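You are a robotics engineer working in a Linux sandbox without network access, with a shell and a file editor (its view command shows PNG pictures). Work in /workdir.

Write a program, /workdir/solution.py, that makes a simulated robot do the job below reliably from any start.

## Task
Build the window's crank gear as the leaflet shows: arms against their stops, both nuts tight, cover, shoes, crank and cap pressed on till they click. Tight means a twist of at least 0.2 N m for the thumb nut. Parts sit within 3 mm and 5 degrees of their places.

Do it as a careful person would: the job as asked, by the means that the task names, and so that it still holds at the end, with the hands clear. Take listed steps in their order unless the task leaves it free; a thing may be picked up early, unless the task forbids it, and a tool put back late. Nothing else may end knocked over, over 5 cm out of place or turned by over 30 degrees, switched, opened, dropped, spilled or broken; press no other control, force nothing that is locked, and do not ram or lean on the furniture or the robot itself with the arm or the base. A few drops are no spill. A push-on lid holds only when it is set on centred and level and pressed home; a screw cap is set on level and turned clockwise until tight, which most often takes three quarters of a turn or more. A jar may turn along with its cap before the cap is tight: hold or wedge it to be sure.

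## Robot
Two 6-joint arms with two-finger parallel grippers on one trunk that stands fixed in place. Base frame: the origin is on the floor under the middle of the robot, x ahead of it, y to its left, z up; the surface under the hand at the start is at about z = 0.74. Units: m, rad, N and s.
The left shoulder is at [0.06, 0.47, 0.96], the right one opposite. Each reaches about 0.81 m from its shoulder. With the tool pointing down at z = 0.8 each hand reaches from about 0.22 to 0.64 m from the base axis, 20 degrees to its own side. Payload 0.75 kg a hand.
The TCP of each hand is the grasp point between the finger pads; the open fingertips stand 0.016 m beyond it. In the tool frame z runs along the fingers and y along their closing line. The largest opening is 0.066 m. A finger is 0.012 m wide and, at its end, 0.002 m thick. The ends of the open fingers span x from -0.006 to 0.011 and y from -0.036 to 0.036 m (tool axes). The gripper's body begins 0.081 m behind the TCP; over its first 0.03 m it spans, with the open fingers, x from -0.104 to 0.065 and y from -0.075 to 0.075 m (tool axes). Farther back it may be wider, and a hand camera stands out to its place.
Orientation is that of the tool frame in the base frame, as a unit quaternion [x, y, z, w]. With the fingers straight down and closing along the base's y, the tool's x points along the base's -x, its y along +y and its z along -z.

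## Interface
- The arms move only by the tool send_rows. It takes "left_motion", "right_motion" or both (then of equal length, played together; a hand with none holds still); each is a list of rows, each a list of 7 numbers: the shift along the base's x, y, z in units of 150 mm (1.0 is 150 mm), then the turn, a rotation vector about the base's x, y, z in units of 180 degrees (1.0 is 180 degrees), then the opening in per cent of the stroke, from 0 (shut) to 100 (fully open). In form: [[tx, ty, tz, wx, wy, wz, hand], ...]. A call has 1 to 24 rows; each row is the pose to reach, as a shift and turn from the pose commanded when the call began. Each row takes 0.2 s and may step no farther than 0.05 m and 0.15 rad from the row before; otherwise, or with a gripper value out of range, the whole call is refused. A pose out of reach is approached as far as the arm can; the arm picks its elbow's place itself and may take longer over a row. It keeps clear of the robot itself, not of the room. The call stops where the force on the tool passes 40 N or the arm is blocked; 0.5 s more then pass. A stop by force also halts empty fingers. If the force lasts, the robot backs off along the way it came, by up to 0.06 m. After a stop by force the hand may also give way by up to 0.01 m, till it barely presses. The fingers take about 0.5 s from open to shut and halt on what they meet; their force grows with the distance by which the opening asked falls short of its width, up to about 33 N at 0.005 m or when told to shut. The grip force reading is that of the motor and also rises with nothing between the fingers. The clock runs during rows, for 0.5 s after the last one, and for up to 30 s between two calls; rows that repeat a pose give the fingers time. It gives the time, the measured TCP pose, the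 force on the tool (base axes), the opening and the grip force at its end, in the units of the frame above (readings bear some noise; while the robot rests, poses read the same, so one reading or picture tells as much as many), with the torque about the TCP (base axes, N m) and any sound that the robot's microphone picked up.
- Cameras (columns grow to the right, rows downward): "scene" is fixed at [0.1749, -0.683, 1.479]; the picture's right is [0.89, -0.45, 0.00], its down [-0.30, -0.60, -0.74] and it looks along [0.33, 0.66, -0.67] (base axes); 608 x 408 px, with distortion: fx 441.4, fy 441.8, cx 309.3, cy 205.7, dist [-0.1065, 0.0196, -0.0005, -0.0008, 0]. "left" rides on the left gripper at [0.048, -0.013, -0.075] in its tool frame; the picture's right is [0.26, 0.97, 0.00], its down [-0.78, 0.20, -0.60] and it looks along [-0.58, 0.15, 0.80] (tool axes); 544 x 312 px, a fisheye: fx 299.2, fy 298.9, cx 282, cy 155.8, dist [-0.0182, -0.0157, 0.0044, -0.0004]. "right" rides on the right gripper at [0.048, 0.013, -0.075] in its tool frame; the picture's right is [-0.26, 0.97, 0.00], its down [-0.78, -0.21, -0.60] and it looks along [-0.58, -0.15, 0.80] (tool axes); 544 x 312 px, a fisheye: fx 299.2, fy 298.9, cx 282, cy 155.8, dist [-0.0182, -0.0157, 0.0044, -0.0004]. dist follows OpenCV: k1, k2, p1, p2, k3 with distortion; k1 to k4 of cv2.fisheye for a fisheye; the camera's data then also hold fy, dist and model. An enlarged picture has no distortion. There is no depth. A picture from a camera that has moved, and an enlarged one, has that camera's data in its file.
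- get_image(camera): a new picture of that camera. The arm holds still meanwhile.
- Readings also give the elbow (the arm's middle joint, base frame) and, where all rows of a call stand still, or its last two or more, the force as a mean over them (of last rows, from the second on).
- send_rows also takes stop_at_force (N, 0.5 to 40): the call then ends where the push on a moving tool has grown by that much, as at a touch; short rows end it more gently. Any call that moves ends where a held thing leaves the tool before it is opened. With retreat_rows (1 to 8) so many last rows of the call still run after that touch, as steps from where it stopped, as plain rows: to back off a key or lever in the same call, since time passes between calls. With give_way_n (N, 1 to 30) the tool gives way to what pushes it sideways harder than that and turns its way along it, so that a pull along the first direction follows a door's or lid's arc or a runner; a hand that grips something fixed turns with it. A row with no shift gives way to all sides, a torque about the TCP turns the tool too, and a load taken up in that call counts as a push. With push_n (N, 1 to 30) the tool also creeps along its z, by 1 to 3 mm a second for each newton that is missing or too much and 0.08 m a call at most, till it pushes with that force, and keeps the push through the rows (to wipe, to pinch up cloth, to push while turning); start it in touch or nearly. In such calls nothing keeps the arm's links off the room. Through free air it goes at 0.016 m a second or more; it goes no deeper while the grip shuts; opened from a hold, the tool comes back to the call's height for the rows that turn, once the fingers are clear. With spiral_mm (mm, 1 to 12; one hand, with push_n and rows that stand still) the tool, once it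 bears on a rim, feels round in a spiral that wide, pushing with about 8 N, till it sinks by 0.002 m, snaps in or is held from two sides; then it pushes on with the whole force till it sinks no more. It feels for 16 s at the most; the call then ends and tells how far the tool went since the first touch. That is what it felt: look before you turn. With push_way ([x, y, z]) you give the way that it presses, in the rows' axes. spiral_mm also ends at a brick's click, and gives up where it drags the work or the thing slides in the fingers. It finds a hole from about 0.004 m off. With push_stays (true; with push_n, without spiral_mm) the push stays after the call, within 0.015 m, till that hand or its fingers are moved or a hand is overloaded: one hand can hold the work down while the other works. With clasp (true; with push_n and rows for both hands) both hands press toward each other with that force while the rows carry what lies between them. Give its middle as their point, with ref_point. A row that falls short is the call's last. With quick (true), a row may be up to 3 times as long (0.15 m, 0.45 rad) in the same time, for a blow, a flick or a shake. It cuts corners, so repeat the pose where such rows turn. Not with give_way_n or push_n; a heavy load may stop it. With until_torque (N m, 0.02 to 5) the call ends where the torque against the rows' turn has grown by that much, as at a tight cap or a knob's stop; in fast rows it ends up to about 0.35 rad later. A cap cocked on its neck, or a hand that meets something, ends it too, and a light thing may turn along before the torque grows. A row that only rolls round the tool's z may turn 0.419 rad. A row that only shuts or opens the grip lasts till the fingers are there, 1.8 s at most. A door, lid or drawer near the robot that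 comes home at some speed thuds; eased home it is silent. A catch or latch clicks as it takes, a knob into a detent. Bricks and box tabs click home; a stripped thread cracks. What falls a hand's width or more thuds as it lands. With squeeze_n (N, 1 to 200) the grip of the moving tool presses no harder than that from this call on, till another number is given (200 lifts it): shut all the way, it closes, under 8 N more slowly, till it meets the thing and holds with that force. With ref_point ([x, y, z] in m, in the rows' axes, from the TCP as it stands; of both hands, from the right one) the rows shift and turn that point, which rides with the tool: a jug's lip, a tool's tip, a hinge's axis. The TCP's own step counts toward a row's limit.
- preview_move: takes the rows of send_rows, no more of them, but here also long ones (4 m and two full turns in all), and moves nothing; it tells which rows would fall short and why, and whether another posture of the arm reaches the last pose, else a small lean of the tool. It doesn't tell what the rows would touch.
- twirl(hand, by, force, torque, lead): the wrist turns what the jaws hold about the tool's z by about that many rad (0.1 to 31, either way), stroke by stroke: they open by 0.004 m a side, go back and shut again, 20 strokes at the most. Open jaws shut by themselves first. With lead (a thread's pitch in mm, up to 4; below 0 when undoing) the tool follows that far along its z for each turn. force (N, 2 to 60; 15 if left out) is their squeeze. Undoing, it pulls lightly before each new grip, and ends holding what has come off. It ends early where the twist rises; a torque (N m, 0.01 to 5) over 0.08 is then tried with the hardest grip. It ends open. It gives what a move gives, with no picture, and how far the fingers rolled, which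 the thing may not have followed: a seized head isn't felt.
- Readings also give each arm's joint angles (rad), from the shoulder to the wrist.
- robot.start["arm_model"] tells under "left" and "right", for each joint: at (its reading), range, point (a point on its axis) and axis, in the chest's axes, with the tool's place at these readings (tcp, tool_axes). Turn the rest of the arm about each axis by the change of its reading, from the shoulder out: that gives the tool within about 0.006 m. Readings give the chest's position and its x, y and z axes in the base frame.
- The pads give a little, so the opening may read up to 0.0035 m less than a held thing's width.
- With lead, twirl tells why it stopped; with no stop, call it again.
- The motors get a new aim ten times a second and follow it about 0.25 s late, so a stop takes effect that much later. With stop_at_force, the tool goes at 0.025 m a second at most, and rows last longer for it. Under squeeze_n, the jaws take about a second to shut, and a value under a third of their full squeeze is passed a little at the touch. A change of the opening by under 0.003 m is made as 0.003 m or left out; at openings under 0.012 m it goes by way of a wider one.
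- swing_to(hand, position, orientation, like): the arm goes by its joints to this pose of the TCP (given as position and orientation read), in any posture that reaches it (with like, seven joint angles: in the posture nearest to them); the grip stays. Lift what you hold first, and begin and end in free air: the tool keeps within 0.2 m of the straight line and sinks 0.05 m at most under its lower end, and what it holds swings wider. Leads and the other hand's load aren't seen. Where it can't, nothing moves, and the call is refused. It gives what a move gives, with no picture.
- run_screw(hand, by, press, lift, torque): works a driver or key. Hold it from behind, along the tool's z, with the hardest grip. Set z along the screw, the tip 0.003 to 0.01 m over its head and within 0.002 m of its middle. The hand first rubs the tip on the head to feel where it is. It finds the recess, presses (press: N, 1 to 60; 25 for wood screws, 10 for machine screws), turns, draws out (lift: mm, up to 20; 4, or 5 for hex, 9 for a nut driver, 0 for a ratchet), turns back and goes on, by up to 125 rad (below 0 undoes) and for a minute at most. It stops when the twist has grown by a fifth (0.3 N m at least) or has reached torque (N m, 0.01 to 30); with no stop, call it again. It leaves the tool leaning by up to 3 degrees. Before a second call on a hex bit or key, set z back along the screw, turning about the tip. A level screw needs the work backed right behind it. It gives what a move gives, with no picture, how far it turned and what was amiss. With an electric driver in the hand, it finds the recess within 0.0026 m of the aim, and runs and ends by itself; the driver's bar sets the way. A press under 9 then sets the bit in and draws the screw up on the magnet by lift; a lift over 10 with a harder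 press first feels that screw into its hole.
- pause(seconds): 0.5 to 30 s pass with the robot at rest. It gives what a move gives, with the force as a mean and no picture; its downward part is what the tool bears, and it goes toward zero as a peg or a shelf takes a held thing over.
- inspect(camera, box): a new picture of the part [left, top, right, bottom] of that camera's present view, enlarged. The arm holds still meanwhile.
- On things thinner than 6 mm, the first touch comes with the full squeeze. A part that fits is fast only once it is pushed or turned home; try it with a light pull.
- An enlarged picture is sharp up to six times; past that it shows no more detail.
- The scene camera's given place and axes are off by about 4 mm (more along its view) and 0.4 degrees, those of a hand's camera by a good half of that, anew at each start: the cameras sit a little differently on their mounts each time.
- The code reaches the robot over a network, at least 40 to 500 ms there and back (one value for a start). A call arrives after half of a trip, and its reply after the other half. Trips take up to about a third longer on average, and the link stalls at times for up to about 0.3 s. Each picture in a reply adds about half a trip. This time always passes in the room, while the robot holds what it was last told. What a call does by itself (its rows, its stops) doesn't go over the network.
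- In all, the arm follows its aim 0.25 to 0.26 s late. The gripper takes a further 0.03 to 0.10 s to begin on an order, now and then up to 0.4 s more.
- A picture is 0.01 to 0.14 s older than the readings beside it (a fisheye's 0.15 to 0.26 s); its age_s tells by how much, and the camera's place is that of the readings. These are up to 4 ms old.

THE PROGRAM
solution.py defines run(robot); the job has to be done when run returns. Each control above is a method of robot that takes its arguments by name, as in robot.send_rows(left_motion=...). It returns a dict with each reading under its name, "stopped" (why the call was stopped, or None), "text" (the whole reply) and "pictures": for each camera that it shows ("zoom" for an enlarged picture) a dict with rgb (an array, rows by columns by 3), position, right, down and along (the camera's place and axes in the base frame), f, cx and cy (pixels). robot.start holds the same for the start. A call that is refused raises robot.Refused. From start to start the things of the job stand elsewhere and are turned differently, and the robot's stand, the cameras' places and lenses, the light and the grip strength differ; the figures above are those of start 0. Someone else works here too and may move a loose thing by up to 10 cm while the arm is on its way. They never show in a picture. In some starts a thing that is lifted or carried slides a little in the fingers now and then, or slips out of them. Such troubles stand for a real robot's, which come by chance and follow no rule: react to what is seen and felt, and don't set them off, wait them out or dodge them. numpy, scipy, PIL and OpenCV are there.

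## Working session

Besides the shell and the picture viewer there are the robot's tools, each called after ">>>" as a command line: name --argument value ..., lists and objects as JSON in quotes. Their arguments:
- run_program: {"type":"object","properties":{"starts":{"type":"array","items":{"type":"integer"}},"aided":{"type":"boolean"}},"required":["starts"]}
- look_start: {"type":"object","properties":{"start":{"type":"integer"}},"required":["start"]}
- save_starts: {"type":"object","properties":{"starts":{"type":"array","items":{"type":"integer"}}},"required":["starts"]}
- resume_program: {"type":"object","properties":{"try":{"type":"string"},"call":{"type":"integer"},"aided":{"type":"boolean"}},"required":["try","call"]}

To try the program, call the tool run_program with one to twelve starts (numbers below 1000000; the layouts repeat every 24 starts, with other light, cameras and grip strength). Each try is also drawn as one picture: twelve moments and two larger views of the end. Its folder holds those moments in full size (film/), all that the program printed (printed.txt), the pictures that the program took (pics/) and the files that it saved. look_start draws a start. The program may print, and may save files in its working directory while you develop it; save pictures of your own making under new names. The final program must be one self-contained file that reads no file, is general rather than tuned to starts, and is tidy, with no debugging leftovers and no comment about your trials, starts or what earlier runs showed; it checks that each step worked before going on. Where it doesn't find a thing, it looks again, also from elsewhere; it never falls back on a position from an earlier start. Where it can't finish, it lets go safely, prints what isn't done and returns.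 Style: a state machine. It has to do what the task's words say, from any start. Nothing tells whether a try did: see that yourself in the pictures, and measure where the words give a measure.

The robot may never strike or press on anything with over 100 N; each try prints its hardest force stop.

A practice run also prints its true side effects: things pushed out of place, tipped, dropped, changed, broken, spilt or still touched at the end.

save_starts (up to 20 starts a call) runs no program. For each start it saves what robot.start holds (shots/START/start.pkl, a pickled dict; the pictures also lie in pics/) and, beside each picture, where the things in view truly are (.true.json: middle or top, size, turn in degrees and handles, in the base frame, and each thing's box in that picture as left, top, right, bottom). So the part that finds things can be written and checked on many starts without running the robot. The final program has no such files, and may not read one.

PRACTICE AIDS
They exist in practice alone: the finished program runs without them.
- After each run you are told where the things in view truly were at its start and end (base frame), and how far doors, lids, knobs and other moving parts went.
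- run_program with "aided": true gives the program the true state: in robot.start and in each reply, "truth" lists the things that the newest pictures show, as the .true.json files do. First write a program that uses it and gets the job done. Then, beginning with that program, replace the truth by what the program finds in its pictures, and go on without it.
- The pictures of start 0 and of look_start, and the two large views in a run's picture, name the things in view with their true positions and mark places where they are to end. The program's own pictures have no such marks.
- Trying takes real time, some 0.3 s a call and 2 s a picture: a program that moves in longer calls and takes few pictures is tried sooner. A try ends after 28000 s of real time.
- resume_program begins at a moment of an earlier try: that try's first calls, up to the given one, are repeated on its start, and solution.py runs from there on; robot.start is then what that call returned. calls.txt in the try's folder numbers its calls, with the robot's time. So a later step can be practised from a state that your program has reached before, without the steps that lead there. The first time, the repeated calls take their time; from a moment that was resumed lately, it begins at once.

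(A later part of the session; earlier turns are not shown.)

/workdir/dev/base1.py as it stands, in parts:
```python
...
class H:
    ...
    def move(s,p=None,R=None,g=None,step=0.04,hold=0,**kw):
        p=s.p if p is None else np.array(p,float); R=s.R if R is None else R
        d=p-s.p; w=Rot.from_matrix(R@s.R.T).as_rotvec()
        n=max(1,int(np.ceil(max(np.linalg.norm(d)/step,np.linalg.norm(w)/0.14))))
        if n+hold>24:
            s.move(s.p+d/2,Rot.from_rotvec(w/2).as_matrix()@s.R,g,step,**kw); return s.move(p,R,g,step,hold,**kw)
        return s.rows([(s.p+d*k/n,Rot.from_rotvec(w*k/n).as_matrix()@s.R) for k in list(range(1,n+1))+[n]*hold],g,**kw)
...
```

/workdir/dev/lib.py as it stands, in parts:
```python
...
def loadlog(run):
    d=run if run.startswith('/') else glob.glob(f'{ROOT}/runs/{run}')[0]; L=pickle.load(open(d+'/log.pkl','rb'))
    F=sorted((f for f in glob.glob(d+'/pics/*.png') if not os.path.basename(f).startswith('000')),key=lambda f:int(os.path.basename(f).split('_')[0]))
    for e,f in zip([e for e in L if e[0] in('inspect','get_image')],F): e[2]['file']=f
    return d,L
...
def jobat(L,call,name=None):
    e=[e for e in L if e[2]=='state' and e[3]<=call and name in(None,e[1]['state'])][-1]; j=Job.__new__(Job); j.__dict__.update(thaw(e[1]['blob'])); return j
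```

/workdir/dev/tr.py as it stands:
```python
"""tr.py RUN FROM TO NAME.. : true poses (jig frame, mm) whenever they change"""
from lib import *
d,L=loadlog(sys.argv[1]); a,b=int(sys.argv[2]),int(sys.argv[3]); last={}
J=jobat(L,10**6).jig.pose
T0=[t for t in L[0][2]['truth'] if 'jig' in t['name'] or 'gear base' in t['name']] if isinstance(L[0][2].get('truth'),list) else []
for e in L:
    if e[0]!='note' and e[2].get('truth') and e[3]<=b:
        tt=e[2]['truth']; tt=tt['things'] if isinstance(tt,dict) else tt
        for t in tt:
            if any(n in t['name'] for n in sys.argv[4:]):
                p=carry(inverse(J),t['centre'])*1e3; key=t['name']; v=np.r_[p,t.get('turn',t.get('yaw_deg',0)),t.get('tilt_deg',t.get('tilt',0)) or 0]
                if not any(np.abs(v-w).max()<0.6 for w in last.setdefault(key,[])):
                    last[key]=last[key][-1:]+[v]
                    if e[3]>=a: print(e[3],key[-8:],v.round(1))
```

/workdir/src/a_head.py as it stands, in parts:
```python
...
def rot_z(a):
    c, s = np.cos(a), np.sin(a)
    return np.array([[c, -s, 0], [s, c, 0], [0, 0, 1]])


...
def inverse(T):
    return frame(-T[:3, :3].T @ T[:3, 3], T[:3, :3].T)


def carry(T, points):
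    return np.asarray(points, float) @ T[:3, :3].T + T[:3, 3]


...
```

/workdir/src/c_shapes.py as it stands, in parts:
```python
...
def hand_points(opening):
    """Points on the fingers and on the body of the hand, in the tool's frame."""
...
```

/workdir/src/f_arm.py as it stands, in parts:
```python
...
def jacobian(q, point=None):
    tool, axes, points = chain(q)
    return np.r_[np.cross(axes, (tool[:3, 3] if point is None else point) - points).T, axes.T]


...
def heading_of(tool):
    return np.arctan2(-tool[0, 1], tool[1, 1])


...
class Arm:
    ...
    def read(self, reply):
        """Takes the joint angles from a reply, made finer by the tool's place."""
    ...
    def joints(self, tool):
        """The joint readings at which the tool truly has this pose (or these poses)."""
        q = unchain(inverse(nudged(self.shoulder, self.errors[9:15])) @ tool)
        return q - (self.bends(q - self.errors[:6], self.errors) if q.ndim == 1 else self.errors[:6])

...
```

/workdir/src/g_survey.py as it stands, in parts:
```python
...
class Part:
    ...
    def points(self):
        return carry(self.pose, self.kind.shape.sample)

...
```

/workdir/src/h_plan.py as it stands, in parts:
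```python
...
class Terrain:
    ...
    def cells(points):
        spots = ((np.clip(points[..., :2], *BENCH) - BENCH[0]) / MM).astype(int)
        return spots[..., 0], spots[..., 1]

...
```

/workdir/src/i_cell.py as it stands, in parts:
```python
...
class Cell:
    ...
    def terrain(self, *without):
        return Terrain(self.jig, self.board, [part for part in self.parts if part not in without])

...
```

```bash
cd /workdir/dev && python tr.py 024_start32 0 140 ring; cat t_scan.py; python tr.py 024_start25 340 460 ring;  grep -h -E "take|spot|scan|SETBACK|DROP|=====" ../runs/024_start25/notes.txt | awk '$1>=346' | cut -c1-170 | head -30
```

```text
0 cer ring [179.8  61.8   4.    0.    0. ]
0 cer ring [177.3 -66.2   4.    0.    0. ]
0  bearing [189.   -7.2   6.    0.    0. ]
44  bearing [189.   -5.2   6.    0.    0. ]
45  bearing [191.   -6.2  23.    0.    1. ]
47  bearing [146.   -3.3  43.    0.   11. ]
48 cer ring [184.4 -91.2   4.    0.    0. ]
48  bearing [166.3 -68.3   7.    0.   90. ]
49 cer ring [179.8  61.8   4.    0.    0. ]
"""t_scan.py RUN:call ... -> /tmp/m.png : rerun scan on logged scan views"""
from see import *
def fix(j):
    for p in [j.jig,*j.parts,*j.phantoms]: p.kind=KN[p.kind.name]; p.eye=getattr(p,'eye',None)
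    return j
if __name__=='__main__':
  ims=[]
  for a in sys.argv[1:]:
    run,call=a.split(':'); call=int(call); d,L=loadlog(run); P=picfiles(d,L)
    e=[e for e in L if e[0]=='note' and e[2]=='scan' and e[3]==call][0]
    j=fix(jobat(L,call-1)); j.phantoms=[]; v=noteview(d,L,e[1],P); t=time.time()
    F=j.scan(v,j.finds[0].middle if getattr(j,'finds',0) else j.leads[0][0])
    print(a,f'{time.time()-t:.0f}s',[(p.kind.name[-4:],round(float(p.merit),2),(p.middle*1e3).round().astype(int).tolist(),round(np.degrees(np.arccos(p.pose[2,2].clip(-1,1))))) for p in F])
    im=draw(v,[],1.3); 
    for i,p in enumerate(F):
        for u in v.project(carry(p.pose,v.outline(*p.body)[0])): cv2.circle(im,tuple(int(x) for x in (u+.5)*1.3),0,[(0,0,255),(0,255,0),(255,0,255),(0,255,255)][i%4],-1)
    ims.append(im)
  while len(ims)%2: ims.append(ims[0]*0)
  cv2.imwrite('/tmp/m.png',np.vstack([np.hstack(ims[i:i+2]) for i in range(0,len(ims),2)]))
341 cer ring [17.5 18.1 37.   0.   0. ]
342 cer ring [17.5 18.1 36.   0.   0. ]
342 cer ring [ 299.  -173.2    4.     0.     0. ]
357 cer ring [ 299.  -170.2    4.     0.     0. ]
358 cer ring [17.5 18.1 36.   0.   0. ]
358 cer ring [ 298.  -169.2   25.     0.     0. ]
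360 cer ring [ 178.1 -210.5   26.     0.     0. ]
361 cer ring [17.5 18.1 36.   0.   0. ]
361 cer ring [ 173.1 -211.5    4.     0.     0. ]
346 747s spot score=0.81 twist=[-0.6 -1.3 -0.5 0.7 -0.4 0.0] misfit=0.54 ev=[116] flip=False
346 747s ===== kind=spacer ring moves=[('right', 0.1), ('mat', 0)] lean=-0.29
349 755s take score=0.72 twist=[0.4 0.7 0.3 -1.4 0.4 0.0] swell=0.4m
351 757s take score=0.65 twist=[-0.0 0.7 0.8 -1.8 1.0 0.0] swell=1.2m
356 763s take score=0.61 twist=[-0.2 0.4 0.7 -1.1 1.1 -0.0] swell=1.0m
360 770s DROP at=[-177.4 -123.7 39.6]
362 773s SETBACK text=what the right hand held has slipped out
367 782s scan found=[('spacer ring', 0.61), ('spacer ring', 0.58), ('spacer ring', 0.5)]
369 789s spot score=0.71 twist=[1.7 9.9 -2.2 -3.3 18.7 7.6] misfit=0.71 ev=[65] flip=False
374 805s spot score=0.74 twist=[-2.0 10.1 3.9 2.1 -7.9 -5.2] misfit=0.39 ev=[74] flip=False
374 805s ===== kind=spacer ring moves=[('left', 4.1)] lean=-33.06
376 809s take score=0.13 twist=[1.7 0.6 -1.2 0.5 45.6 -1.6] swell=-0.2m
376 809s SETBACK text=the spacer ring is not under the hand
381 818s scan found=[('spacer ring', 0.6), ('spacer ring', 0.6), ('spacer ring', 0.59)]
383 835s spot score=0.53 twist=[1.8 0.8 0.1 3.8 157.8 -13.8] misfit=0.75 ev=[31] flip=False
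385 845s spot score=0.78 twist=[-5.6 7.3 7.2 -4.2 -207.1 12.6] misfit=0.37 ev=[86] flip=False
385 845s ===== kind=spacer ring moves=[('left', 3.3)] lean=-34.37
387 848s take score=0.10 twist=[3.2 1.0 0.1 -6.3 -9.9 9.5] swell=0.6m
387 848s SETBACK text=the spacer ring is not under the hand
392 856s scan found=[('spacer ring', 0.59), ('spacer ring', 0.59), ('spacer ring', 0.49)]
396 889s spot score=0.26 twist=[10.3 15.7 1.3 0.1 1.0 -95.5] misfit=1.70 ev=[-18] flip=False
396 889s scan found=[('spacer ring', 0.58), ('spacer ring', 0.52), ('spacer ring', 0.48)]
398 910s spot score=0.10 twist=[4.8 -10.3 -1.6 0.0 0.2 -108.7] misfit=1.78 ev=[-57] flip=False
398 910s scan found=[('spacer ring', 0.5), ('spacer ring', 0.44), ('spacer ring', 0.32)]
400 935s spot score=0.45 twist=[1.5 9.8 3.4 -7.6 39.4 -19.5] misfit=2.11 ev=[19] flip=False
400 935s scan found=[('spacer ring', 0.55), ('spacer ring', 0.49), ('spacer ring', 0.46)]
404 966s spot score=0.14 twist=[-5.0 8.4 -0.6 -33.3 -226.1 133.8] misfit=1.54 ev=[-52] flip=False
404 966s scan found=[('spacer ring', 0.53), ('spacer ring', 0.45), ('spacer ring', 0.4)]
406 988s spot score=0.72 twist=[8.9 -1.4 -8.2 56.0 200.8 5.3] misfit=1.15 ev=[50] flip=False
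406 988s scan found=[('spacer ring', 0.62), ('spacer ring', 0.55), ('spacer ring', 0.54)]
```

```bash
cd /workdir && cat src/f_arm.py; cat src/b_solids.py | sed -n 120,209p
```

```text
# ---------------------------------------------------------------- the arms

UPPER_ARM, FOREARM, HAND = np.array([0.05955, 0, 0.3]), 0.3, 0.2
LOWEST = np.array([-1.5, -1.2, 0.38, -1.9, 0.3, -2.9])
HIGHEST = np.array([1.5, 1.21, 2.55, 1.9, 2.12, 2.9])
OVERRUN = np.array([0.05, 0.02, 0.05, 0.05, 0.05, 0.05])
DOWN = np.diag([-1.0, 1, -1])
STROKE = 0.066
TOE = np.array([6, 0, 15]) * MM         # where the line through the pads' contacts leaves the fingertips
SAG = np.array([0, -27, -10, 0, -6, 0]) * 1e-3          # rad by which a joint rests off its aim at full reach
SLACK = np.array([5, 13.5, 7.5, 3, 3, 3]) * 1e-3        # rad by which a moving joint trails its aim
STIFFNESS = np.array([43, 265, 227, 10, 37, 10])        # N m per rad
CRUISE = TABLE + 0.115
BODY_FRONT, BODY_TOP = 0.187, 0.94


def chain(q):
    """The tool's frame as seen from the shoulder, with the joints' axes and a point on each."""
    upper = rot_z(q[0]) @ rot_y(q[1])
    fore = upper @ rot_y(q[2])
    rolled = fore @ rot_z(q[3])
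    tool = rolled @ rot_y(q[4]) @ rot_z(q[5])
    elbow = upper @ UPPER_ARM
    wrist = elbow + FOREARM * fore[:, 2]
    axes = np.array([UP, upper[:, 1], upper[:, 1], fore[:, 2], rolled[:, 1], tool[:, 2]])
    return frame(wrist + HAND * tool[:, 2], tool), axes, np.array([0 * UP, 0 * UP, elbow, wrist, wrist, wrist])


def jacobian(q, point=None):
    tool, axes, points = chain(q)
    return np.r_[np.cross(axes, (tool[:3, 3] if point is None else point) - points).T, axes.T]


def unchain(T):
    """The joint angles for tool frames seen from the shoulder; the arm is stretched where they are too far."""
    x, y, z = np.moveaxis(T[..., :3, 3] - HAND * T[..., :3, 2], -1, 0)
    upper, crook = norm(UPPER_ARM), np.arctan2(UPPER_ARM[0], UPPER_ARM[2])
    bend = np.arccos(np.clip((x * x + y * y + z * z - upper ** 2 - FOREARM ** 2) / (2 * upper * FOREARM), -1, 1))
    waist = np.arctan2(y, x)
    pitch = np.arctan2(np.hypot(x, y), z) - np.arctan2(FOREARM * np.sin(bend), upper + FOREARM * np.cos(bend)) + bend
    M = Rotation.from_euler("ZY", np.stack([waist, pitch], -1).reshape(-1, 2)).as_matrix()
    M = np.swapaxes(M, 1, 2).reshape(T[..., :3, :3].shape) @ T[..., :3, :3]
    return np.stack([waist, pitch - bend - crook, bend + crook, np.arctan2(M[..., 1, 2], M[..., 0, 2]),
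                     np.arccos(np.clip(M[..., 2, 2], -1, 1)), np.arctan2(M[..., 2, 1], -M[..., 2, 0])], -1)


def weight_on(q):
    """The arm's own weight on each joint, as a share of that at full reach."""
    tool, axes, points = chain(q)
    arms = [(1.0, 0.6 * points[2], 2), (0.75, (points[2] + points[3]) / 2, 3), (0.85, points[3] + 0.07 * tool[:3, 2], 5)]
    torque = sum(mass * (np.cross(place - points, -UP) * axes).sum(1) * (np.arange(6) < n) for mass, place, n in arms)
    return torque / [1, 1.04, 0.4, 0.06, 0.06, 1]


def usable(q, beyond=0):
    return ((q >= LOWEST - 2.5 * beyond) & (q <= HIGHEST + beyond)).all(-1)


def heading_of(tool):
    return np.arctan2(-tool[0, 1], tool[1, 1])


def near_body(points):
    return ((points[..., 0] < BODY_FRONT) & (points[..., 2] < BODY_TOP)).any(-1)


def attitude(heading, lean):
    """Tool axes that close level and across the heading, with the fingers leaning along it."""
    return rot_z(heading) @ rot_y(-lean) @ DOWN


class Setback(Exception):
    """A step did not go as planned."""


class Arm:
    """One arm with its readings, its aim, and what the pictures have shown of its errors."""

    # joint offsets, bending under the arm's weight, the shoulder's place and the camera's place on the hand
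    ERRORS = np.r_[0.015, 0.018, 0.018, 0.05, 0.04, 0.05, 0.008, 0.008, 0.008,
                   [0.006] * 3, [0.007] * 3, [0.003] * 3, [0.004] * 3]
    DRIFT = np.r_[[0.0006] * 3, [0.0016] * 3, [0] * 3, [0.0003] * 3, [0] * 9]

    def __init__(self, robot, side):
        self.robot, self.side, self.outward = robot, side, 1 if side == "left" else -1
        self.signs = np.array([-1, 1, 1, -1, 1, -1]) if side == "left" else np.ones(6)
        start = robot.start
        self.shoulder = frame(np.round(np.add(start["chest position"], start["arm_model"][side]["point"][1]), 3))
        self.errors, self.doubt = np.zeros(len(self.ERRORS)), spreads(*self.ERRORS)
        self.aim, self.plan, self.lead, self.bias = None, None, np.zeros(6), np.zeros(6)
        self.opening, self.clicks = STROKE, 0
        self.load, self.girth = np.empty((0, 3)), -np.inf
        self.read(start)
        self.mount = inverse(self.shoulder @ chain(self.q)[0]) @ View(start["pictures"][side]).pose

    def call(self, control, **arguments):
        """Uses one of the robot's controls, and listens for a click meanwhile."""
        try:
            reply = getattr(self.robot, control)(**arguments)
        except self.robot.Refused as refusal:
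            raise Setback(f"the {self.side} arm refuses: {refusal}") from refusal
        self.clicks += any(line.startswith("heard") and ("snap" in line or "click" in line)
                           for line in reply.get("text", "").splitlines())
        return reply

    def read(self, reply):
        """Takes the joint angles from a reply, made finer by the tool's place."""
        def own(name):
            return np.array(reply[f"{self.side}_{name}"], float)

        q = np.delete(own("joint angles"), 2) * self.signs
        rest = own("position") - (self.shoulder @ chain(q)[0])[:3, 3]
        J = jacobian(q)[:3]
        self.q = q + J.T @ np.linalg.solve(J @ J.T + 0.01 * np.eye(3), rest)
        self.width, self.force, self.torque = own("gripper_width"), own("contact_force"), own("wrist_torque")

    def bends(self, q, errors):
        bends = errors[:6].copy()
        bends[[1, 2, 4]] += errors[6:9] * weight_on(q)[[1, 2, 4]]
        return bends

    def tool(self, q=None, errors=None):
        """Where the tool truly is at these joint readings."""
        q, errors = self.q if q is None else q, self.errors if errors is None else errors
        return nudged(self.shoulder, errors[9:15]) @ chain(q + self.bends(q, errors))[0]

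    def eye(self, errors=None):
        """The hand camera's frame in the tool's."""
        return nudged(self.mount, (self.errors if errors is None else errors)[15:])

    def joints(self, tool):
        """The joint readings at which the tool truly has this pose (or these poses)."""
        q = unchain(inverse(nudged(self.shoulder, self.errors[9:15])) @ tool)
        return q - (self.bends(q - self.errors[:6], self.errors) if q.ndim == 1 else self.errors[:6])

    def sight(self, view, shape, pose=None, others=()):
        """Learns the arm's errors from where a known shape shows: at a pose in the room, or else on the hand."""
        def seen(errors):
            anchor = self.tool(view.q) if pose is None else self.tool(view.q, errors)
            return gap(view.pose @ inverse(anchor @ self.eye(errors)) @ frame(pivot), frame(pivot))

        view.pose = self.tool(view.q) @ self.eye()
        pivot = view.pose[:3, 3]
        J = np.array([seen(self.errors + 1e-6 * e) for e in np.eye(len(self.errors))]).T / 1e-6
        doubt = self.doubt if pose is None else self.doubt + spreads(*self.DRIFT)
        prior = J @ doubt @ J.T + (spreads(*[4e-4] * 6) if pose is None else spreads(*[1e-5] * 6))
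        fit = locate([view], shape, self.tool(view.q) if pose is None else pose, prior, others, pivot)
        if fit.score > 0.55 and fit.count > 25:
            gain = doubt @ J.T @ np.linalg.inv(prior)
            self.errors = self.errors + gain @ fit.twist
            self.doubt = doubt + gain @ (fit.doubt - prior) @ gain.T
            view.pose = self.tool(view.q) @ self.eye()
            return fit
        return None

    def picture(self):
        view = View(self.call("get_image", camera=self.side)["pictures"][self.side])
        self.q = view.q = unchain(inverse(self.shoulder) @ view.pose @ inverse(self.mount))
        view.pose = self.tool() @ self.eye()
        view.blockers = [(finger_shape(self.width), inverse(self.eye()))]
        return view

    def wake(self):
        """Gives the arm an aim that is known."""
        aim = self.q + SAG * weight_on(self.q)
        tool = self.shoulder @ chain(aim)[0]
        self.aim, self.plan, self.lead, self.bias = aim, self.q, np.zeros(6), np.zeros(6)
        self.read(self.call("swing_to", hand=self.side, position=tool[:3, 3].tolist(),
                            orientation=Rotation.from_matrix(tool[:3, :3]).as_quat().tolist(),
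                            like=np.insert(aim * self.signs, 2, 0).tolist()))

    def send(self, aims, opening=None):
        """Sets the fingers and then plays joint aims as rows. False where a stop ended them early."""
        if opening not in (None, self.opening):
            self.opening, aims = float(opening), [self.aim, *aims]
        for first in range(0, len(aims), 24):
            before, batch = chain(self.aim)[0], aims[first:first + 24]
            rows = [[*(gap(chain(aim)[0], before) / np.repeat([0.15, np.pi], 3)).tolist(), 100 * (self.opening / STROKE)]
                    for aim in batch]
            reply = self.call("send_rows", **{f"{self.side}_motion": rows})
            self.read(reply)
            self.aim = np.array(batch[-1])
            stopped = reply["stopped"] or "out of reach" in reply["text"]
            if stopped:
                self.wake()
            if self.width < self.girth:
                raise Setback(f"what the {self.side} hand held has slipped out")
            if stopped:
                return False
        return True

    def follow(self, path, opening=None, stride=0.044, push=np.zeros(6)):
        """Goes through joint readings; each joint's aim leads by its sag, by its friction and by a wrench to exert."""
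        aims = [self.aim, self.aim]
        for q in path:
            self.lead, self.plan = np.clip(self.lead + 10 * (q - self.plan), -SLACK, SLACK), q
            aims.append(q + SAG * weight_on(q) + self.lead + self.bias)
        if push.any():
            aims[-1] = aims[-1] + jacobian(self.plan, carry(chain(self.plan)[0], TOE)).T @ push / STIFFNESS
        if not self.send(paced(aims, stride), opening):
            return False
        if np.abs(self.q - self.plan).max() > 0.25:
            self.wake()
            return False
        return True

    def grip(self, opening):
        return self.send([self.aim], opening)

    def line(self, start, goal):
        """Joint readings along the straight way between two poses of the tool, as far as it can be gone."""
        twist = gap(goal, start)
        count = 1 + int(max(norm(twist[:3]) / 0.003, norm(twist[3:]) / 0.03))
        path = (self.joints(nudged(start, twist * k / count)) for k in range(1, count + 1))
        return list(itertools.takewhile(lambda q: usable(q, OVERRUN), path))

    def glide(self, goal, **options):
        return self.follow(self.line(self.tool(self.plan), goal), **options)

    def extent(self, q):
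        """Points on the hand and its load."""
        return carry(self.tool(q), np.vstack([hand_points(STROKE), self.load]))

    def lowest(self, q):
        return self.extent(q)[:, 2].min()

    def travel(self, goal, opening=None, ground=None):
        """Goes straight up, over the ground's heights or else over everything, and straight down to these joint readings."""
        path = np.linspace(self.plan, goal, 2 + int(np.abs(goal - self.plan).max() / 0.04))
        tools = np.array([self.tool(q) for q in path])
        lifts = np.array([((ground(X) if ground else CRUISE) - X[:, 2]).max() for X in map(self.extent, path)])
        fixed = [0, -1] if ground else slice(None)
        lifts[fixed] = np.maximum(lifts[fixed], 0)
        along = np.r_[0, np.cumsum(norm(np.diff(tools[:, :2, 3], axis=0)))]
        heights = (tools[:, 2, 3] + lifts - np.abs(along[:, None] - along)).max(1)
        heights = np.minimum(np.maximum.accumulate(heights), np.maximum.accumulate(heights[::-1])[::-1])
        above = [raised(tool, height - tool[2, 3]) for tool, height in zip(tools, heights)]
        up, on = self.line(tools[0], above[0]), [*map(self.joints, above), *self.line(tools[-1], above[-1])[::-1], goal]
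        legs = [(up, None), (on, opening)] if len(up) > 1 and opening not in (None, self.opening) else [(up + on, opening)]
        self.bias = np.zeros(6)
        for way, width in legs:
            if not self.follow(np.clip(way, LOWEST - 0.1, HIGHEST + OVERRUN), width, 0.03 if ground else 0.044):
                raise Setback(f"the {self.side} arm was stopped on its way")

    def park(self):
        self.travel(np.array([1.4 * self.outward, -0.3, 1.95, 0, 1.3, 0]))

    def funnel(self, goal):
        """The way down to a pose, by height, on which every joint keeps turning one way and so lands evenly."""
        end = self.joints(goal)
        rates = (self.joints(raised(goal, 0.005)) - end) / 0.005
        rates += np.array([0, 0.5, -1, 0, 0.5, 0]) * max(0, rates[2] + 1.5)
        least = np.array([0.25, 0, 0, 0.7, 0.7, 0.7])
        choices = np.where(np.abs(rates) < least, least * list(itertools.product((1, -1), repeat=6)), rates)
        rates = choices[norm((choices - rates) @ jacobian(end).T * [1, 1, 0.3, 0.03, 0.03, 0.03]).argmin()]
        return lambda height: end + rates * height

    def land(self, goal, top=0.012):
        """Comes down the funnel to a pose, making up on the way for what the joints fall short."""
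        way = self.funnel(goal)
        self.glide(self.tool(way(top + 0.004)), stride=0.012)
        for height, gain in ((0.6 * top, 0.6), (0.25 * top, 0.4), (0, 0)):
            self.follow(np.linspace(self.plan, way(height), 6)[1:], stride=0.004)
            self.bias += gain * np.clip(self.plan - self.q, -0.012, 0.012)
        return gap(self.tool(), goal)

    def ease(self):
        """Stops pushing, wherever the arm has got to."""
        self.plan, self.lead, self.bias = self.q, np.zeros(6), np.zeros(6)
        self.follow([self.q])

    def press(self, tool, forces):
        """Pushes straight down under a pose of the tool, with one force after another, until something clicks."""
        aside, self.bias = np.zeros(3), np.zeros(6)
        for force in forces:
            if self.clicks:
                break
            miss = gap(tool, self.tool())[:3]
            aside = np.clip(aside + 0.5 * miss * [1, 1, 0], -0.004, 0.004)
            self.plan = self.joints(frame(aside - miss * UP) @ tool)
            went = self.follow([self.plan], stride=0.003, push=np.r_[-force * UP, 0, 0, 0])
            note("press", want=force, off=gap(self.tool(), tool), force=self.force, clicks=self.clicks)  # dev
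            if not went or norm(gap(tool, self.tool())[:3] * [1, 1, 0.5]) > 0.006:
                break
        self.ease()


def paced(aims, stride):
    """Rows along the joint aims that start and end gently and are at most a stride long."""
    corners = np.array(aims)
    dense = np.vstack([np.linspace(a, b, 2 + int(np.abs(b - a).max() / 0.1))[:-1] for a, b in zip(corners, corners[1:])]
                      + [corners[-1]])
    tools = [chain(q)[0] for q in dense]
    steps = np.array([gap(b, a) for a, b in zip(tools, tools[1:])])
    cost = np.max([norm(steps[:, :3]) / stride, norm(steps[:, 3:]) / min(0.14, 12 * stride),
                   np.abs(np.diff(dense, axis=0)).max(1) / 0.2], 0)
    along = np.r_[0, np.cumsum(cost + 1e-9)]
    speeds = np.r_[0.5, np.ones(int(np.ceil(max(0, along[-1] - 1.3)))), 0.6, 0.2]
    marks = np.r_[np.cumsum(speeds) / speeds.sum(), 1] * along[-1]
    return np.stack([np.interp(marks, along, dense[:, j]) for j in range(6)], 1)
        corners = np.array(corners, float)
        self.planes, self.low, self.high = ConvexHull(corners).equations, corners.min(0), corners.max(0)

    def distance(self, X):
        return (X @ self.planes[:, :3].T + self.planes[:, 3]).max(-1)


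class Wire:
    """Straight edges (mm) that hide nothing."""

    def __init__(self, lines):
        lines = np.array(lines, float) * MM
        self.low, self.high = lines.min((0, 1)), lines.max((0, 1))
        self.creases = [np.vstack(e) for e in zip(*(line_edge(a, b) for a, b in lines))]

    def distance(self, X):
        return np.ones(X.shape[:-1])

    def edges(self, eye):
        return self.creases


class Shape:
    def __init__(self, *solids):
        self.solids = solids
        self.low, self.high = np.min([s.low for s in solids], 0), np.max([s.high for s in solids], 0)
        self.middle = (self.low + self.high) / 2
        self.radius = norm(self.high - self.middle)

    def distance(self, X):
        return np.min([s.distance(X) for s in self.solids], 0)

    def cloud(self):
        """Points that fill the shape."""
        ticks = [a + (b - a) * spread((b - a) * 0.8, 2) for a, b in zip(self.low, self.high)]
        grid = np.stack(np.meshgrid(*ticks), -1).reshape(-1, 3)
        return grid[self.distance(grid) < 0]

    def sample(self):
        """Some points along its creases and within it."""
        return np.vstack([thinned(np.vstack([solid.creases[0] for solid in self.solids]), 260), thinned(self.cloud, 100)])

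    def edges(self, eye):
        return [np.vstack(e) for e in zip(*(s.edges(eye) for s in self.solids))]

    def hides(self, X, eye):
        """Which of the points X this shape hides from the eye, all in its own frame."""
        way = eye - X
        way[np.abs(way) < 1e-9] = 1e-9
        hidden = np.zeros(len(X), bool)
        for solid in self.solids:
            a, b = (solid.low - X) / way, (solid.high - X) / way
            near, far = np.maximum(np.minimum(a, b).max(1), 0), np.minimum(np.maximum(a, b).min(1), 1)
            hit = np.flatnonzero((far >= near) & ~hidden)
            if len(hit):
                t = near[hit, None] + (far - near)[hit, None] * np.linspace(0, 1, 20) ** 1.5
                hidden[hit] = solid.distance(X[hit, None] + t[..., None] * way[hit, None]).min(1) < -0.12 * MM
        return hidden


def box(x0, x1, y0, y1):
    return [(x0, y0), (x1, y0), (x1, y1), (x0, y1)]


def chamfered(*corners):
    """A section from corners (radius, z) and (radius, z, chamfer)."""
    section, points = [], np.array([corner[:2] for corner in corners], float)
    for corner, point, *sides in zip(corners, points, np.roll(points, 1, 0), np.roll(points, -1, 0)):
        section += [point + corner[2] * unit(side - point) for side in sides] if corner[2:] else [point]
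    return section


def rod(radius, z0, z1, *chamfer):
    return chamfered((0, z0), (radius, z0), (radius, z1, *chamfer), (0, z1))


def tooth(angle, flank):
    """The outline of a gear tooth whose flank is given as (radius, half width) corners."""
    corners = [(r, -w, 0) for r, w in flank] + [(r, w, 0) for r, w in flank[::-1]]
    return [tuple(c[:2]) for c in np.array(corners) @ rot_z(np.radians(angle)).T]


def arc(radius, first, last, count):
    return [(radius * np.cos(a), radius * np.sin(a)) for a in np.radians(np.linspace(first, last, count))]


def thinned(points, most):
    return points[np.linspace(0, len(points) - 1, min(most, len(points))).astype(int)]
```

```bash
cd /workdir/dev && python see.py 024_start25 367:scan 369:spot 374:spot 376:take s=3 w=330 h=280 c=4 raw=2
```

```text
(no output)
```

View /tmp/m.png

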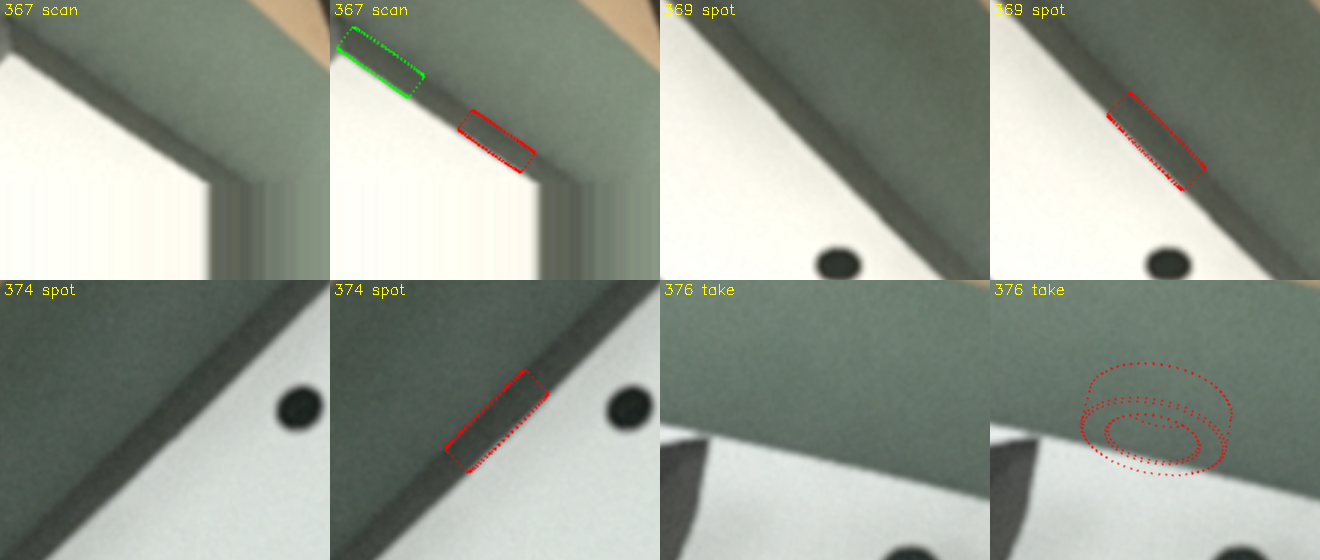

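```bash
cd /workdir/dev && python t_scan.py 024_start25:367 024_start25:381 024_start32:54 024_start5:158 2>&1 | cut -c1-250
```

```text
024_start25:367 6s [('ring', 0.61, [317, 17, 770], 67), ('ring', 0.58, [317, -38, 771], 66), ('ring', 0.5, [318, -126, 742], 0), ('ring', 0.45, [334, -52, 768], 59)]
024_start25:381 16s [('ring', 0.6, [316, 106, 772], 67), ('ring', 0.6, [319, -120, 744], 0), ('ring', 0.59, [320, 46, 763], 69), ('ring', 0.54, [397, 69, 752], 54)]
024_start32:54 19s [('ring', 0.48, [471, -133, 758], 87)]
024_start5:158 13s [(' arm', 0.45, [676, -15, 766], 28)]
```

View /tmp/m.png

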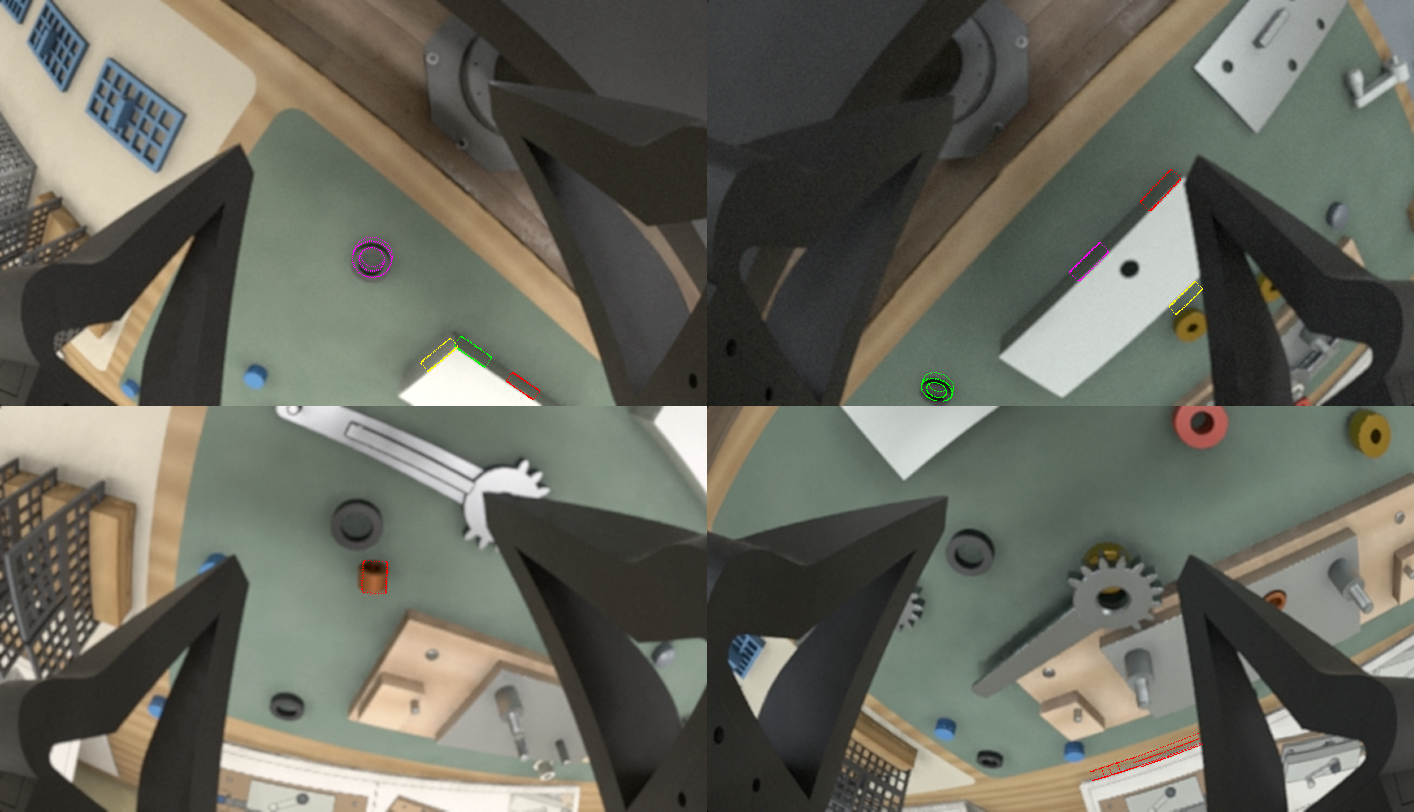

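```bash
cd /workdir && awk '$1>=28 && $1<=70' runs/024_start7/notes.txt | cut -c1-170; echo; tail -12 runs/024_start34/notes.txt | cut -c1-200; tail -3 runs/024_start34/calls.txt | cut -c1-200; cat runs/024_start34/printed.txt | tail -5; ls runs/024_start34; tail -5 /tmp/ps.log
```

```text
29 109s spot score=0.65 twist=[-0.3 1.0 0.2 -0.5 -0.6 -0.0] misfit=0.40 ev=[27, 25] flip=False
29 @choose
29 @pick
29 @look
31 119s spot score=0.80 twist=[1.4 -1.5 -0.5 -1.2 -1.7 0.0] misfit=0.32 ev=[112] flip=False
31 119s ===== kind=spacer ring moves=[('left', 10.9), ('mat', 0)] lean=45.16
31 @fetch
34 128s take score=0.74 twist=[0.4 -0.8 0.2 -2.4 -0.2 -0.0] swell=-0.3m
36 130s take score=0.67 twist=[-0.1 -0.5 0.9 1.3 3.7 -0.0] swell=0.6m
41 139s take score=0.66 twist=[0.4 -0.2 1.0 0.8 4.3 -0.0] swell=0.6m
41 139s landed miss=[4.5 1.5 14.3]
46 149s take score=0.66 twist=[0.2 -0.3 0.8 1.1 4.1 -0.0] swell=0.4m
46 149s landed miss=[3.9 3.3 13.4]
51 159s take score=0.66 twist=[0.2 -0.0 0.7 1.4 3.1 -0.0] swell=0.5m
51 159s landed miss=[4.6 1.9 14.3]
56 169s take score=0.67 twist=[0.4 -0.1 0.6 1.9 3.9 -0.0] swell=0.3m
56 169s landed miss=[3.3 5.4 12.9]
61 178s take score=0.66 twist=[0.4 0.2 0.6 1.5 3.2 -0.0] swell=0.4m
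61 178s landed miss=[3.1 6.6 11.6]
61 178s SETBACK text=the fingers do not get to the spacer ring
61 @recover
63 @choose
63 @search
66 190s scan found=[('spacer ring', 0.79), ('spacer ring', 0.51), ('spacer ring', 0.47)]
66 @choose
66 @verify
68 203s spot score=0.78 twist=[0.4 -1.6 -0.8 -2.3 -0.2 -0.0] misfit=0.74 ev=[105] flip=False
68 @choose
68 @pick
68 @look
70 210s spot score=0.82 twist=[0.4 1.4 -0.6 -0.7 0.2 0.0] misfit=0.37 ev=[72] flip=False
70 210s ===== kind=bearing moves=[('left', 0.2)] lean=16.98
70 @fetch

592 1301s closed width=[8.7] want=9.9m
594 1303s study score=0.74 twist=[0.0 0.3 0.1 1.4 -2.2 -1.0] lscore=0.74 width=[8.7]
594 @fit
595 1305s DROP at=[-74.0 15.1 84.4]
597 1307s SETBACK text=what the right hand held has slipped out
597 @recover
599 @choose
599 @search
602 1315s scan found=[('spindle', 0.5), ('spindle', 0.49), ('spindle', 0.46)]
602 @choose
602 @verify
604 1348s spot score=0.50 twist=[-8.2 6.3 0.5 -0.7 47.6 -58.4] misfit=1.04 ev=[49] flip=False
602 1314.8 s get_image
603 1348.3 s send_rows
604 1348.4 s get_image
the toothed arm is not under the hand
the toothed arm is not under the hand
the toothed arm does not sit in the fingers as it should
the spacer ring is not where it was
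what the right hand held has slipped out
calls.txt
film
film.png
log.pkl
notes.txt
pics
printed.txt
solution.py
Mem:            3984         532        3168          13         515        3451
%CPU   RSS CMD
 0.4 14376 /process_api --firecracker-init --addr 0.0.0.0:2024 --max-ws-buffer-size 32768 --block-lo
```

```bash
cd /workdir/dev && python see.py 024_start7 31:spot 34:take 36:take 41:take s=0.95 w=0 c=2 2>&1 | tail -1
```

```text
(no output)
```

View /tmp/m.png

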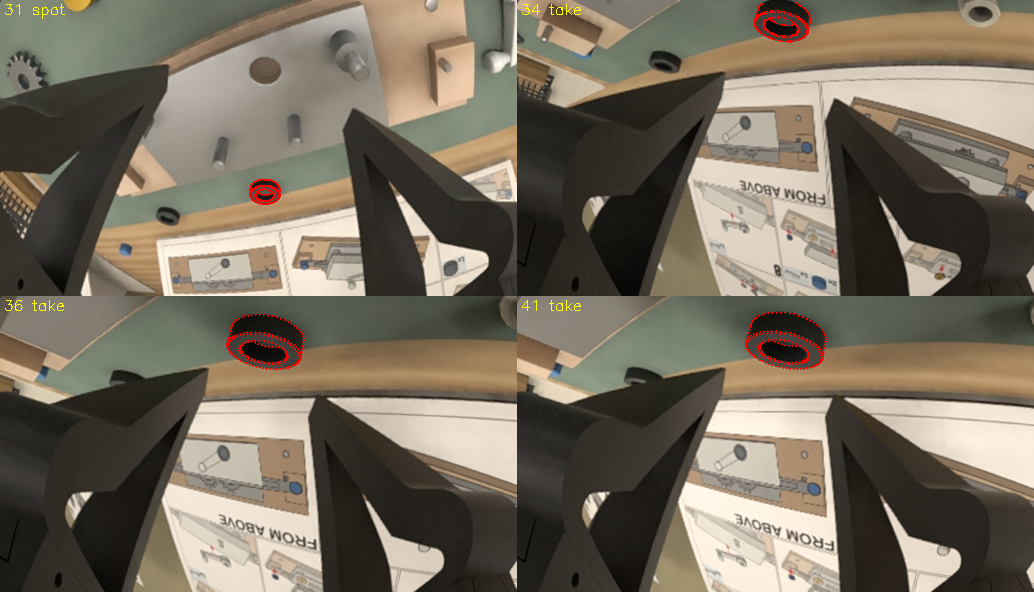

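```bash
cd /workdir/dev && cat > a_tmp.py <<'EOF'
from see import *
d,L=loadlog('024_start7')
for e in L:
    if e[0]=='send_rows' and 33<=e[3]<=50:
        r=e[2]; print(e[3],np.round(r['left_position'],4).tolist(),np.round(r['left_joint angles'],3).tolist(),r['left_contact_force'],r['stopped'], r['text'][:110].replace('\n','|') if 'reach' in r['text'] or 'short' in r['text'] else '')
j=jobat(L,31,'fetch'); m=j.move; a=m.arm
tool=m.start@m.grasp.pose; print(a.joints(tool).round(3), tool[:3,3], np.degrees(heading_of(tool)))
print(L[0][2]['arm_model']['left']['range'])
t=j.terrain(j.chosen); P=carry(tool,m.grasp.points); c=P[:,2]-t.floor[t.cells(P)]; i=np.argsort(c)[-1]; 
k=np.argsort(c)[:400]; print([(m.grasp.points[i]*1e3).round().tolist()+[round(c[i]*1e3,1)] for i in k if m.grasp.points[i,2]<-0.02][:5])
print(j.jig.pose[:3,3], j.chosen.middle, a.errors.round(3))
EOF
python a_tmp.py
```

```text
33 [0.61, 0.056, 0.8018] [0.613, 0.976, 0.0, 1.058, 0.325, 0.356, -0.447] [-7.7, 4.2, 2.1] None 
35 [0.6293, 0.0365, 0.7717] [0.62, 1.155, 0.0, 0.801, 0.265, 0.426, -0.384] [-11.6, 8.6, 4.1] None 
37 [0.6278, 0.0319, 0.772] [0.627, 1.168, 0.0, 0.773, 0.262, 0.445, -0.377] [-12.5, 9.7, 2.7] None 
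38 [0.6296, 0.0323, 0.7705] [0.625, 1.169, 0.0, 0.784, 0.272, 0.421, -0.389] [2.7, -1.6, 6.2] None 
39 [0.631, 0.0333, 0.7703] [0.623, 1.169, 0.0, 0.785, 0.274, 0.412, -0.382] [0.3, -0.4, 11.0] None 
40 [0.6315, 0.0338, 0.7701] [0.623, 1.169, 0.0, 0.785, 0.267, 0.41, -0.375] [-6.1, 4.1, 15.8] None 
42 [0.627, 0.0339, 0.7683] [0.623, 1.171, 0.0, 0.773, 0.262, 0.456, -0.377] [-4.6, 3.3, -1.0] None 
43 [0.6301, 0.034, 0.7688] [0.62, 1.173, 0.0, 0.778, 0.288, 0.431, -0.4] [0.0, -1.1, 10.0] None 
44 [0.6319, 0.0355, 0.7687] [0.62, 1.173, 0.0, 0.782, 0.269, 0.419, -0.379] [-4.1, 4.7, 14.4] None 
45 [0.6324, 0.0355, 0.7691] [0.62, 1.171, 0.0, 0.787, 0.276, 0.41, -0.386] [5.3, -2.7, 16.0] None 
47 [0.6284, 0.0363, 0.7669] [0.62, 1.171, 0.0, 0.78, 0.265, 0.447, -0.387] [-5.7, 6.3, 1.0] None 
48 [0.6302, 0.0331, 0.7693] [0.623, 1.173, 0.0, 0.778, 0.272, 0.424, -0.384] [1.5, 0.5, 14.9] None 
49 [0.6311, 0.0331, 0.7699] [0.621, 1.171, 0.0, 0.78, 0.283, 0.417, -0.398] [2.7, -2.6, 17.7] None 
50 [0.632, 0.0341, 0.7699] [0.621, 1.169, 0.0, 0.787, 0.276, 0.407, -0.386] [5.2, -3.1, 19.6] None 
[-0.62  1.18  0.8  -0.28  0.4   0.4 ] [0.62 0.04 0.76] -45.000112419340816
[[-3.05433, 3.05433], [-1.81514, 1.22173], [0.0, 0.0], [0.03491, 3.10669], [-3.05433, 3.05433], [-1.8326, 2.19911], [-3.05433, 3.05433]]
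[[23.0, -29.0, -28.0, np.float64(0.8)], [23.0, -35.0, -28.0, np.float64(0.8)], [65.0, 24.0, -75.0, np.float64(3.9)], [65.0, 14.0, -75.0, np.float64(4.0)], [65.0, 5.0, -75.0, np.float64(4.0)]]
[0.53 0.06 0.74] [0.63 0.04 0.74] [ 0.   -0.01  0.   -0.02 -0.01  0.    0.    0.   -0.   -0.    0.01  0.   -0.    0.01  0.   -0.    0.    0.   -0.01  0.    0.  ]
```

```bash
cd /workdir/dev && cat > a_tmp.py <<'EOF'
from see import *
d,L=loadlog('024_start7')
j=jobat(L,31,'fetch'); a=j.move.arm
for e in L:
    if e[0]=='send_rows' and 35<=e[3]<=60:
        r=e[2]; a.read(r); T=a.tool(); F=np.array(r['left_contact_force']); M=np.array(r['left_wrist_torque'])
        R=rot_z(heading_of(T)); tau=jacobian(a.q).T@np.r_[F,M]
        if F[2]>9: print(e[3],(F@R).round(1),(M@R).round(2),'tau',tau.round(2), 'q',a.q.round(3))
t=j.terrain(j.chosen); P=carry(T,hand_points(.038)); c=P[:,2]-t.floor[t.cells(P)]
print([(hand_points(.038)[i]*1e3).round().tolist()+[round(c[i]*1e3,1)] for i in np.argsort(c) if hand_points(.038)[i,2]<-0.02][:4])
J=inverse(j.jig.pose)
for n,p in dict(cam=(.048,-.013,-.075),tcp=(0,0,0),wrist=(0,0,-.2)).items(): print(n,(carry(J@T,p)*1e3).round())
print('pin in tool',[(carry(inverse(T)@j.jig.pose,np.array(p)*1e-3)*1e3).round() for p in [(24.4,14,45.5),(-24.4,14,45.5),(-66,-24,58)]])
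EOF
python a_tmp.py; ls ../runs/024_start7/film | head -20
```

```text
39 [ 0.5 -0.1 11. ] [-0.23  1.04  0.03] tau [-0.07 -6.93 -3.67 -0.31 -0.51 -0.18] q [-0.62  1.17  0.79 -0.27  0.41  0.38]
40 [-7.2 -1.4 15.8] [-0.28  1.3  -0.02] tau [-0.34 -8.64 -3.45 -0.33  0.21 -0.18] q [-0.62  1.17  0.79 -0.27  0.41  0.38]
43 [ 0.8 -0.8 10. ] [-0.22  1.02 -0.07] tau [-0.7  -6.26 -3.3  -0.31 -0.33 -0.1 ] q [-0.62  1.17  0.78 -0.29  0.43  0.4 ]
44 [-6.2  0.5 14.4] [-0.26  1.23 -0.04] tau [ 0.87 -7.92 -3.23 -0.17  0.1  -0.15] q [-0.62  1.17  0.78 -0.27  0.42  0.38]
45 [ 5.7  1.8 16. ] [-0.36  1.72 -0.07] tau [  0.69 -10.86  -6.44  -0.36  -1.29  -0.2 ] q [-0.62  1.17  0.79 -0.28  0.41  0.39]
48 [ 0.7  1.4 14.9] [-0.32  1.34 -0.15] tau [ 0.79 -9.51 -5.1  -0.25 -0.8  -0.11] q [-0.62  1.17  0.78 -0.27  0.42  0.38]
49 [ 3.7  0.1 17.7] [-0.39  1.76 -0.07] tau [ -0.38 -11.63  -6.55  -0.51  -1.09  -0.22] q [-0.62  1.17  0.78 -0.28  0.42  0.4 ]
50 [ 5.9  1.5 19.6] [-0.4   2.01 -0.09] tau [  0.4  -13.19  -7.7   -0.44  -1.49  -0.21] q [-0.62  1.17  0.79 -0.28  0.41  0.39]
53 [ 1.3  1.5 17. ] [-0.37  1.67 -0.08] tau [  0.9  -10.76  -5.76  -0.32  -0.84  -0.2 ] q [-0.62  1.17  0.79 -0.27  0.42  0.38]
54 [-3.7  1.3 21.5] [-0.45  1.88 -0.23] tau [  1.04 -12.84  -6.19  -0.3   -0.54  -0.15] q [-0.62  1.17  0.79 -0.27  0.41  0.38]
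55 [-0.5  2.3 24.5] [-0.54  2.25 -0.28] tau [  1.39 -15.25  -7.9   -0.36  -1.06  -0.17] q [-0.62  1.17  0.79 -0.27  0.4   0.38]
58 [-7.2  1.7 21.1] [-0.5   1.73 -0.33] tau [  1.59 -12.    -5.26  -0.21  -0.1   -0.1 ] q [-0.61  1.17  0.78 -0.27  0.43  0.38]
59 [-6.1  1.4 22.9] [-0.53  1.9  -0.3 ] tau [  1.28 -13.34  -6.12  -0.31  -0.35  -0.15] q [-0.61  1.17  0.79 -0.27  0.42  0.38]
60 [-6.3  2.7 26.2] [-0.66  2.34 -0.39] tau [  2.16 -15.27  -7.06  -0.29  -0.4   -0.18] q [-0.61  1.17  0.79 -0.27  0.41  0.39]
[[56.0, -24.0, -75.0, np.float64(-2.4)], [65.0, -24.0, -75.0, np.float64(14.8)], [65.0, -14.0, -75.0, np.float64(14.8)], [65.0, -5.0, -75.0, np.float64(14.8)]]
cam [-30.  25.  49.]
tcp [22. 96. 31.]
wrist [-79.  -6. 170.]
pin in tool [array([ 29., -59., -51.]), array([ 53., -25., -75.]), array([  83.,  -22., -125.])]
00_0s.png
01_50s.png
02_104s.png
03_165s.png
04_216s.png
05_268s.png
06_355s.png
07_442s.png
08_553s.png
09_768s.png
10_955s.png
11_1148s.png
```

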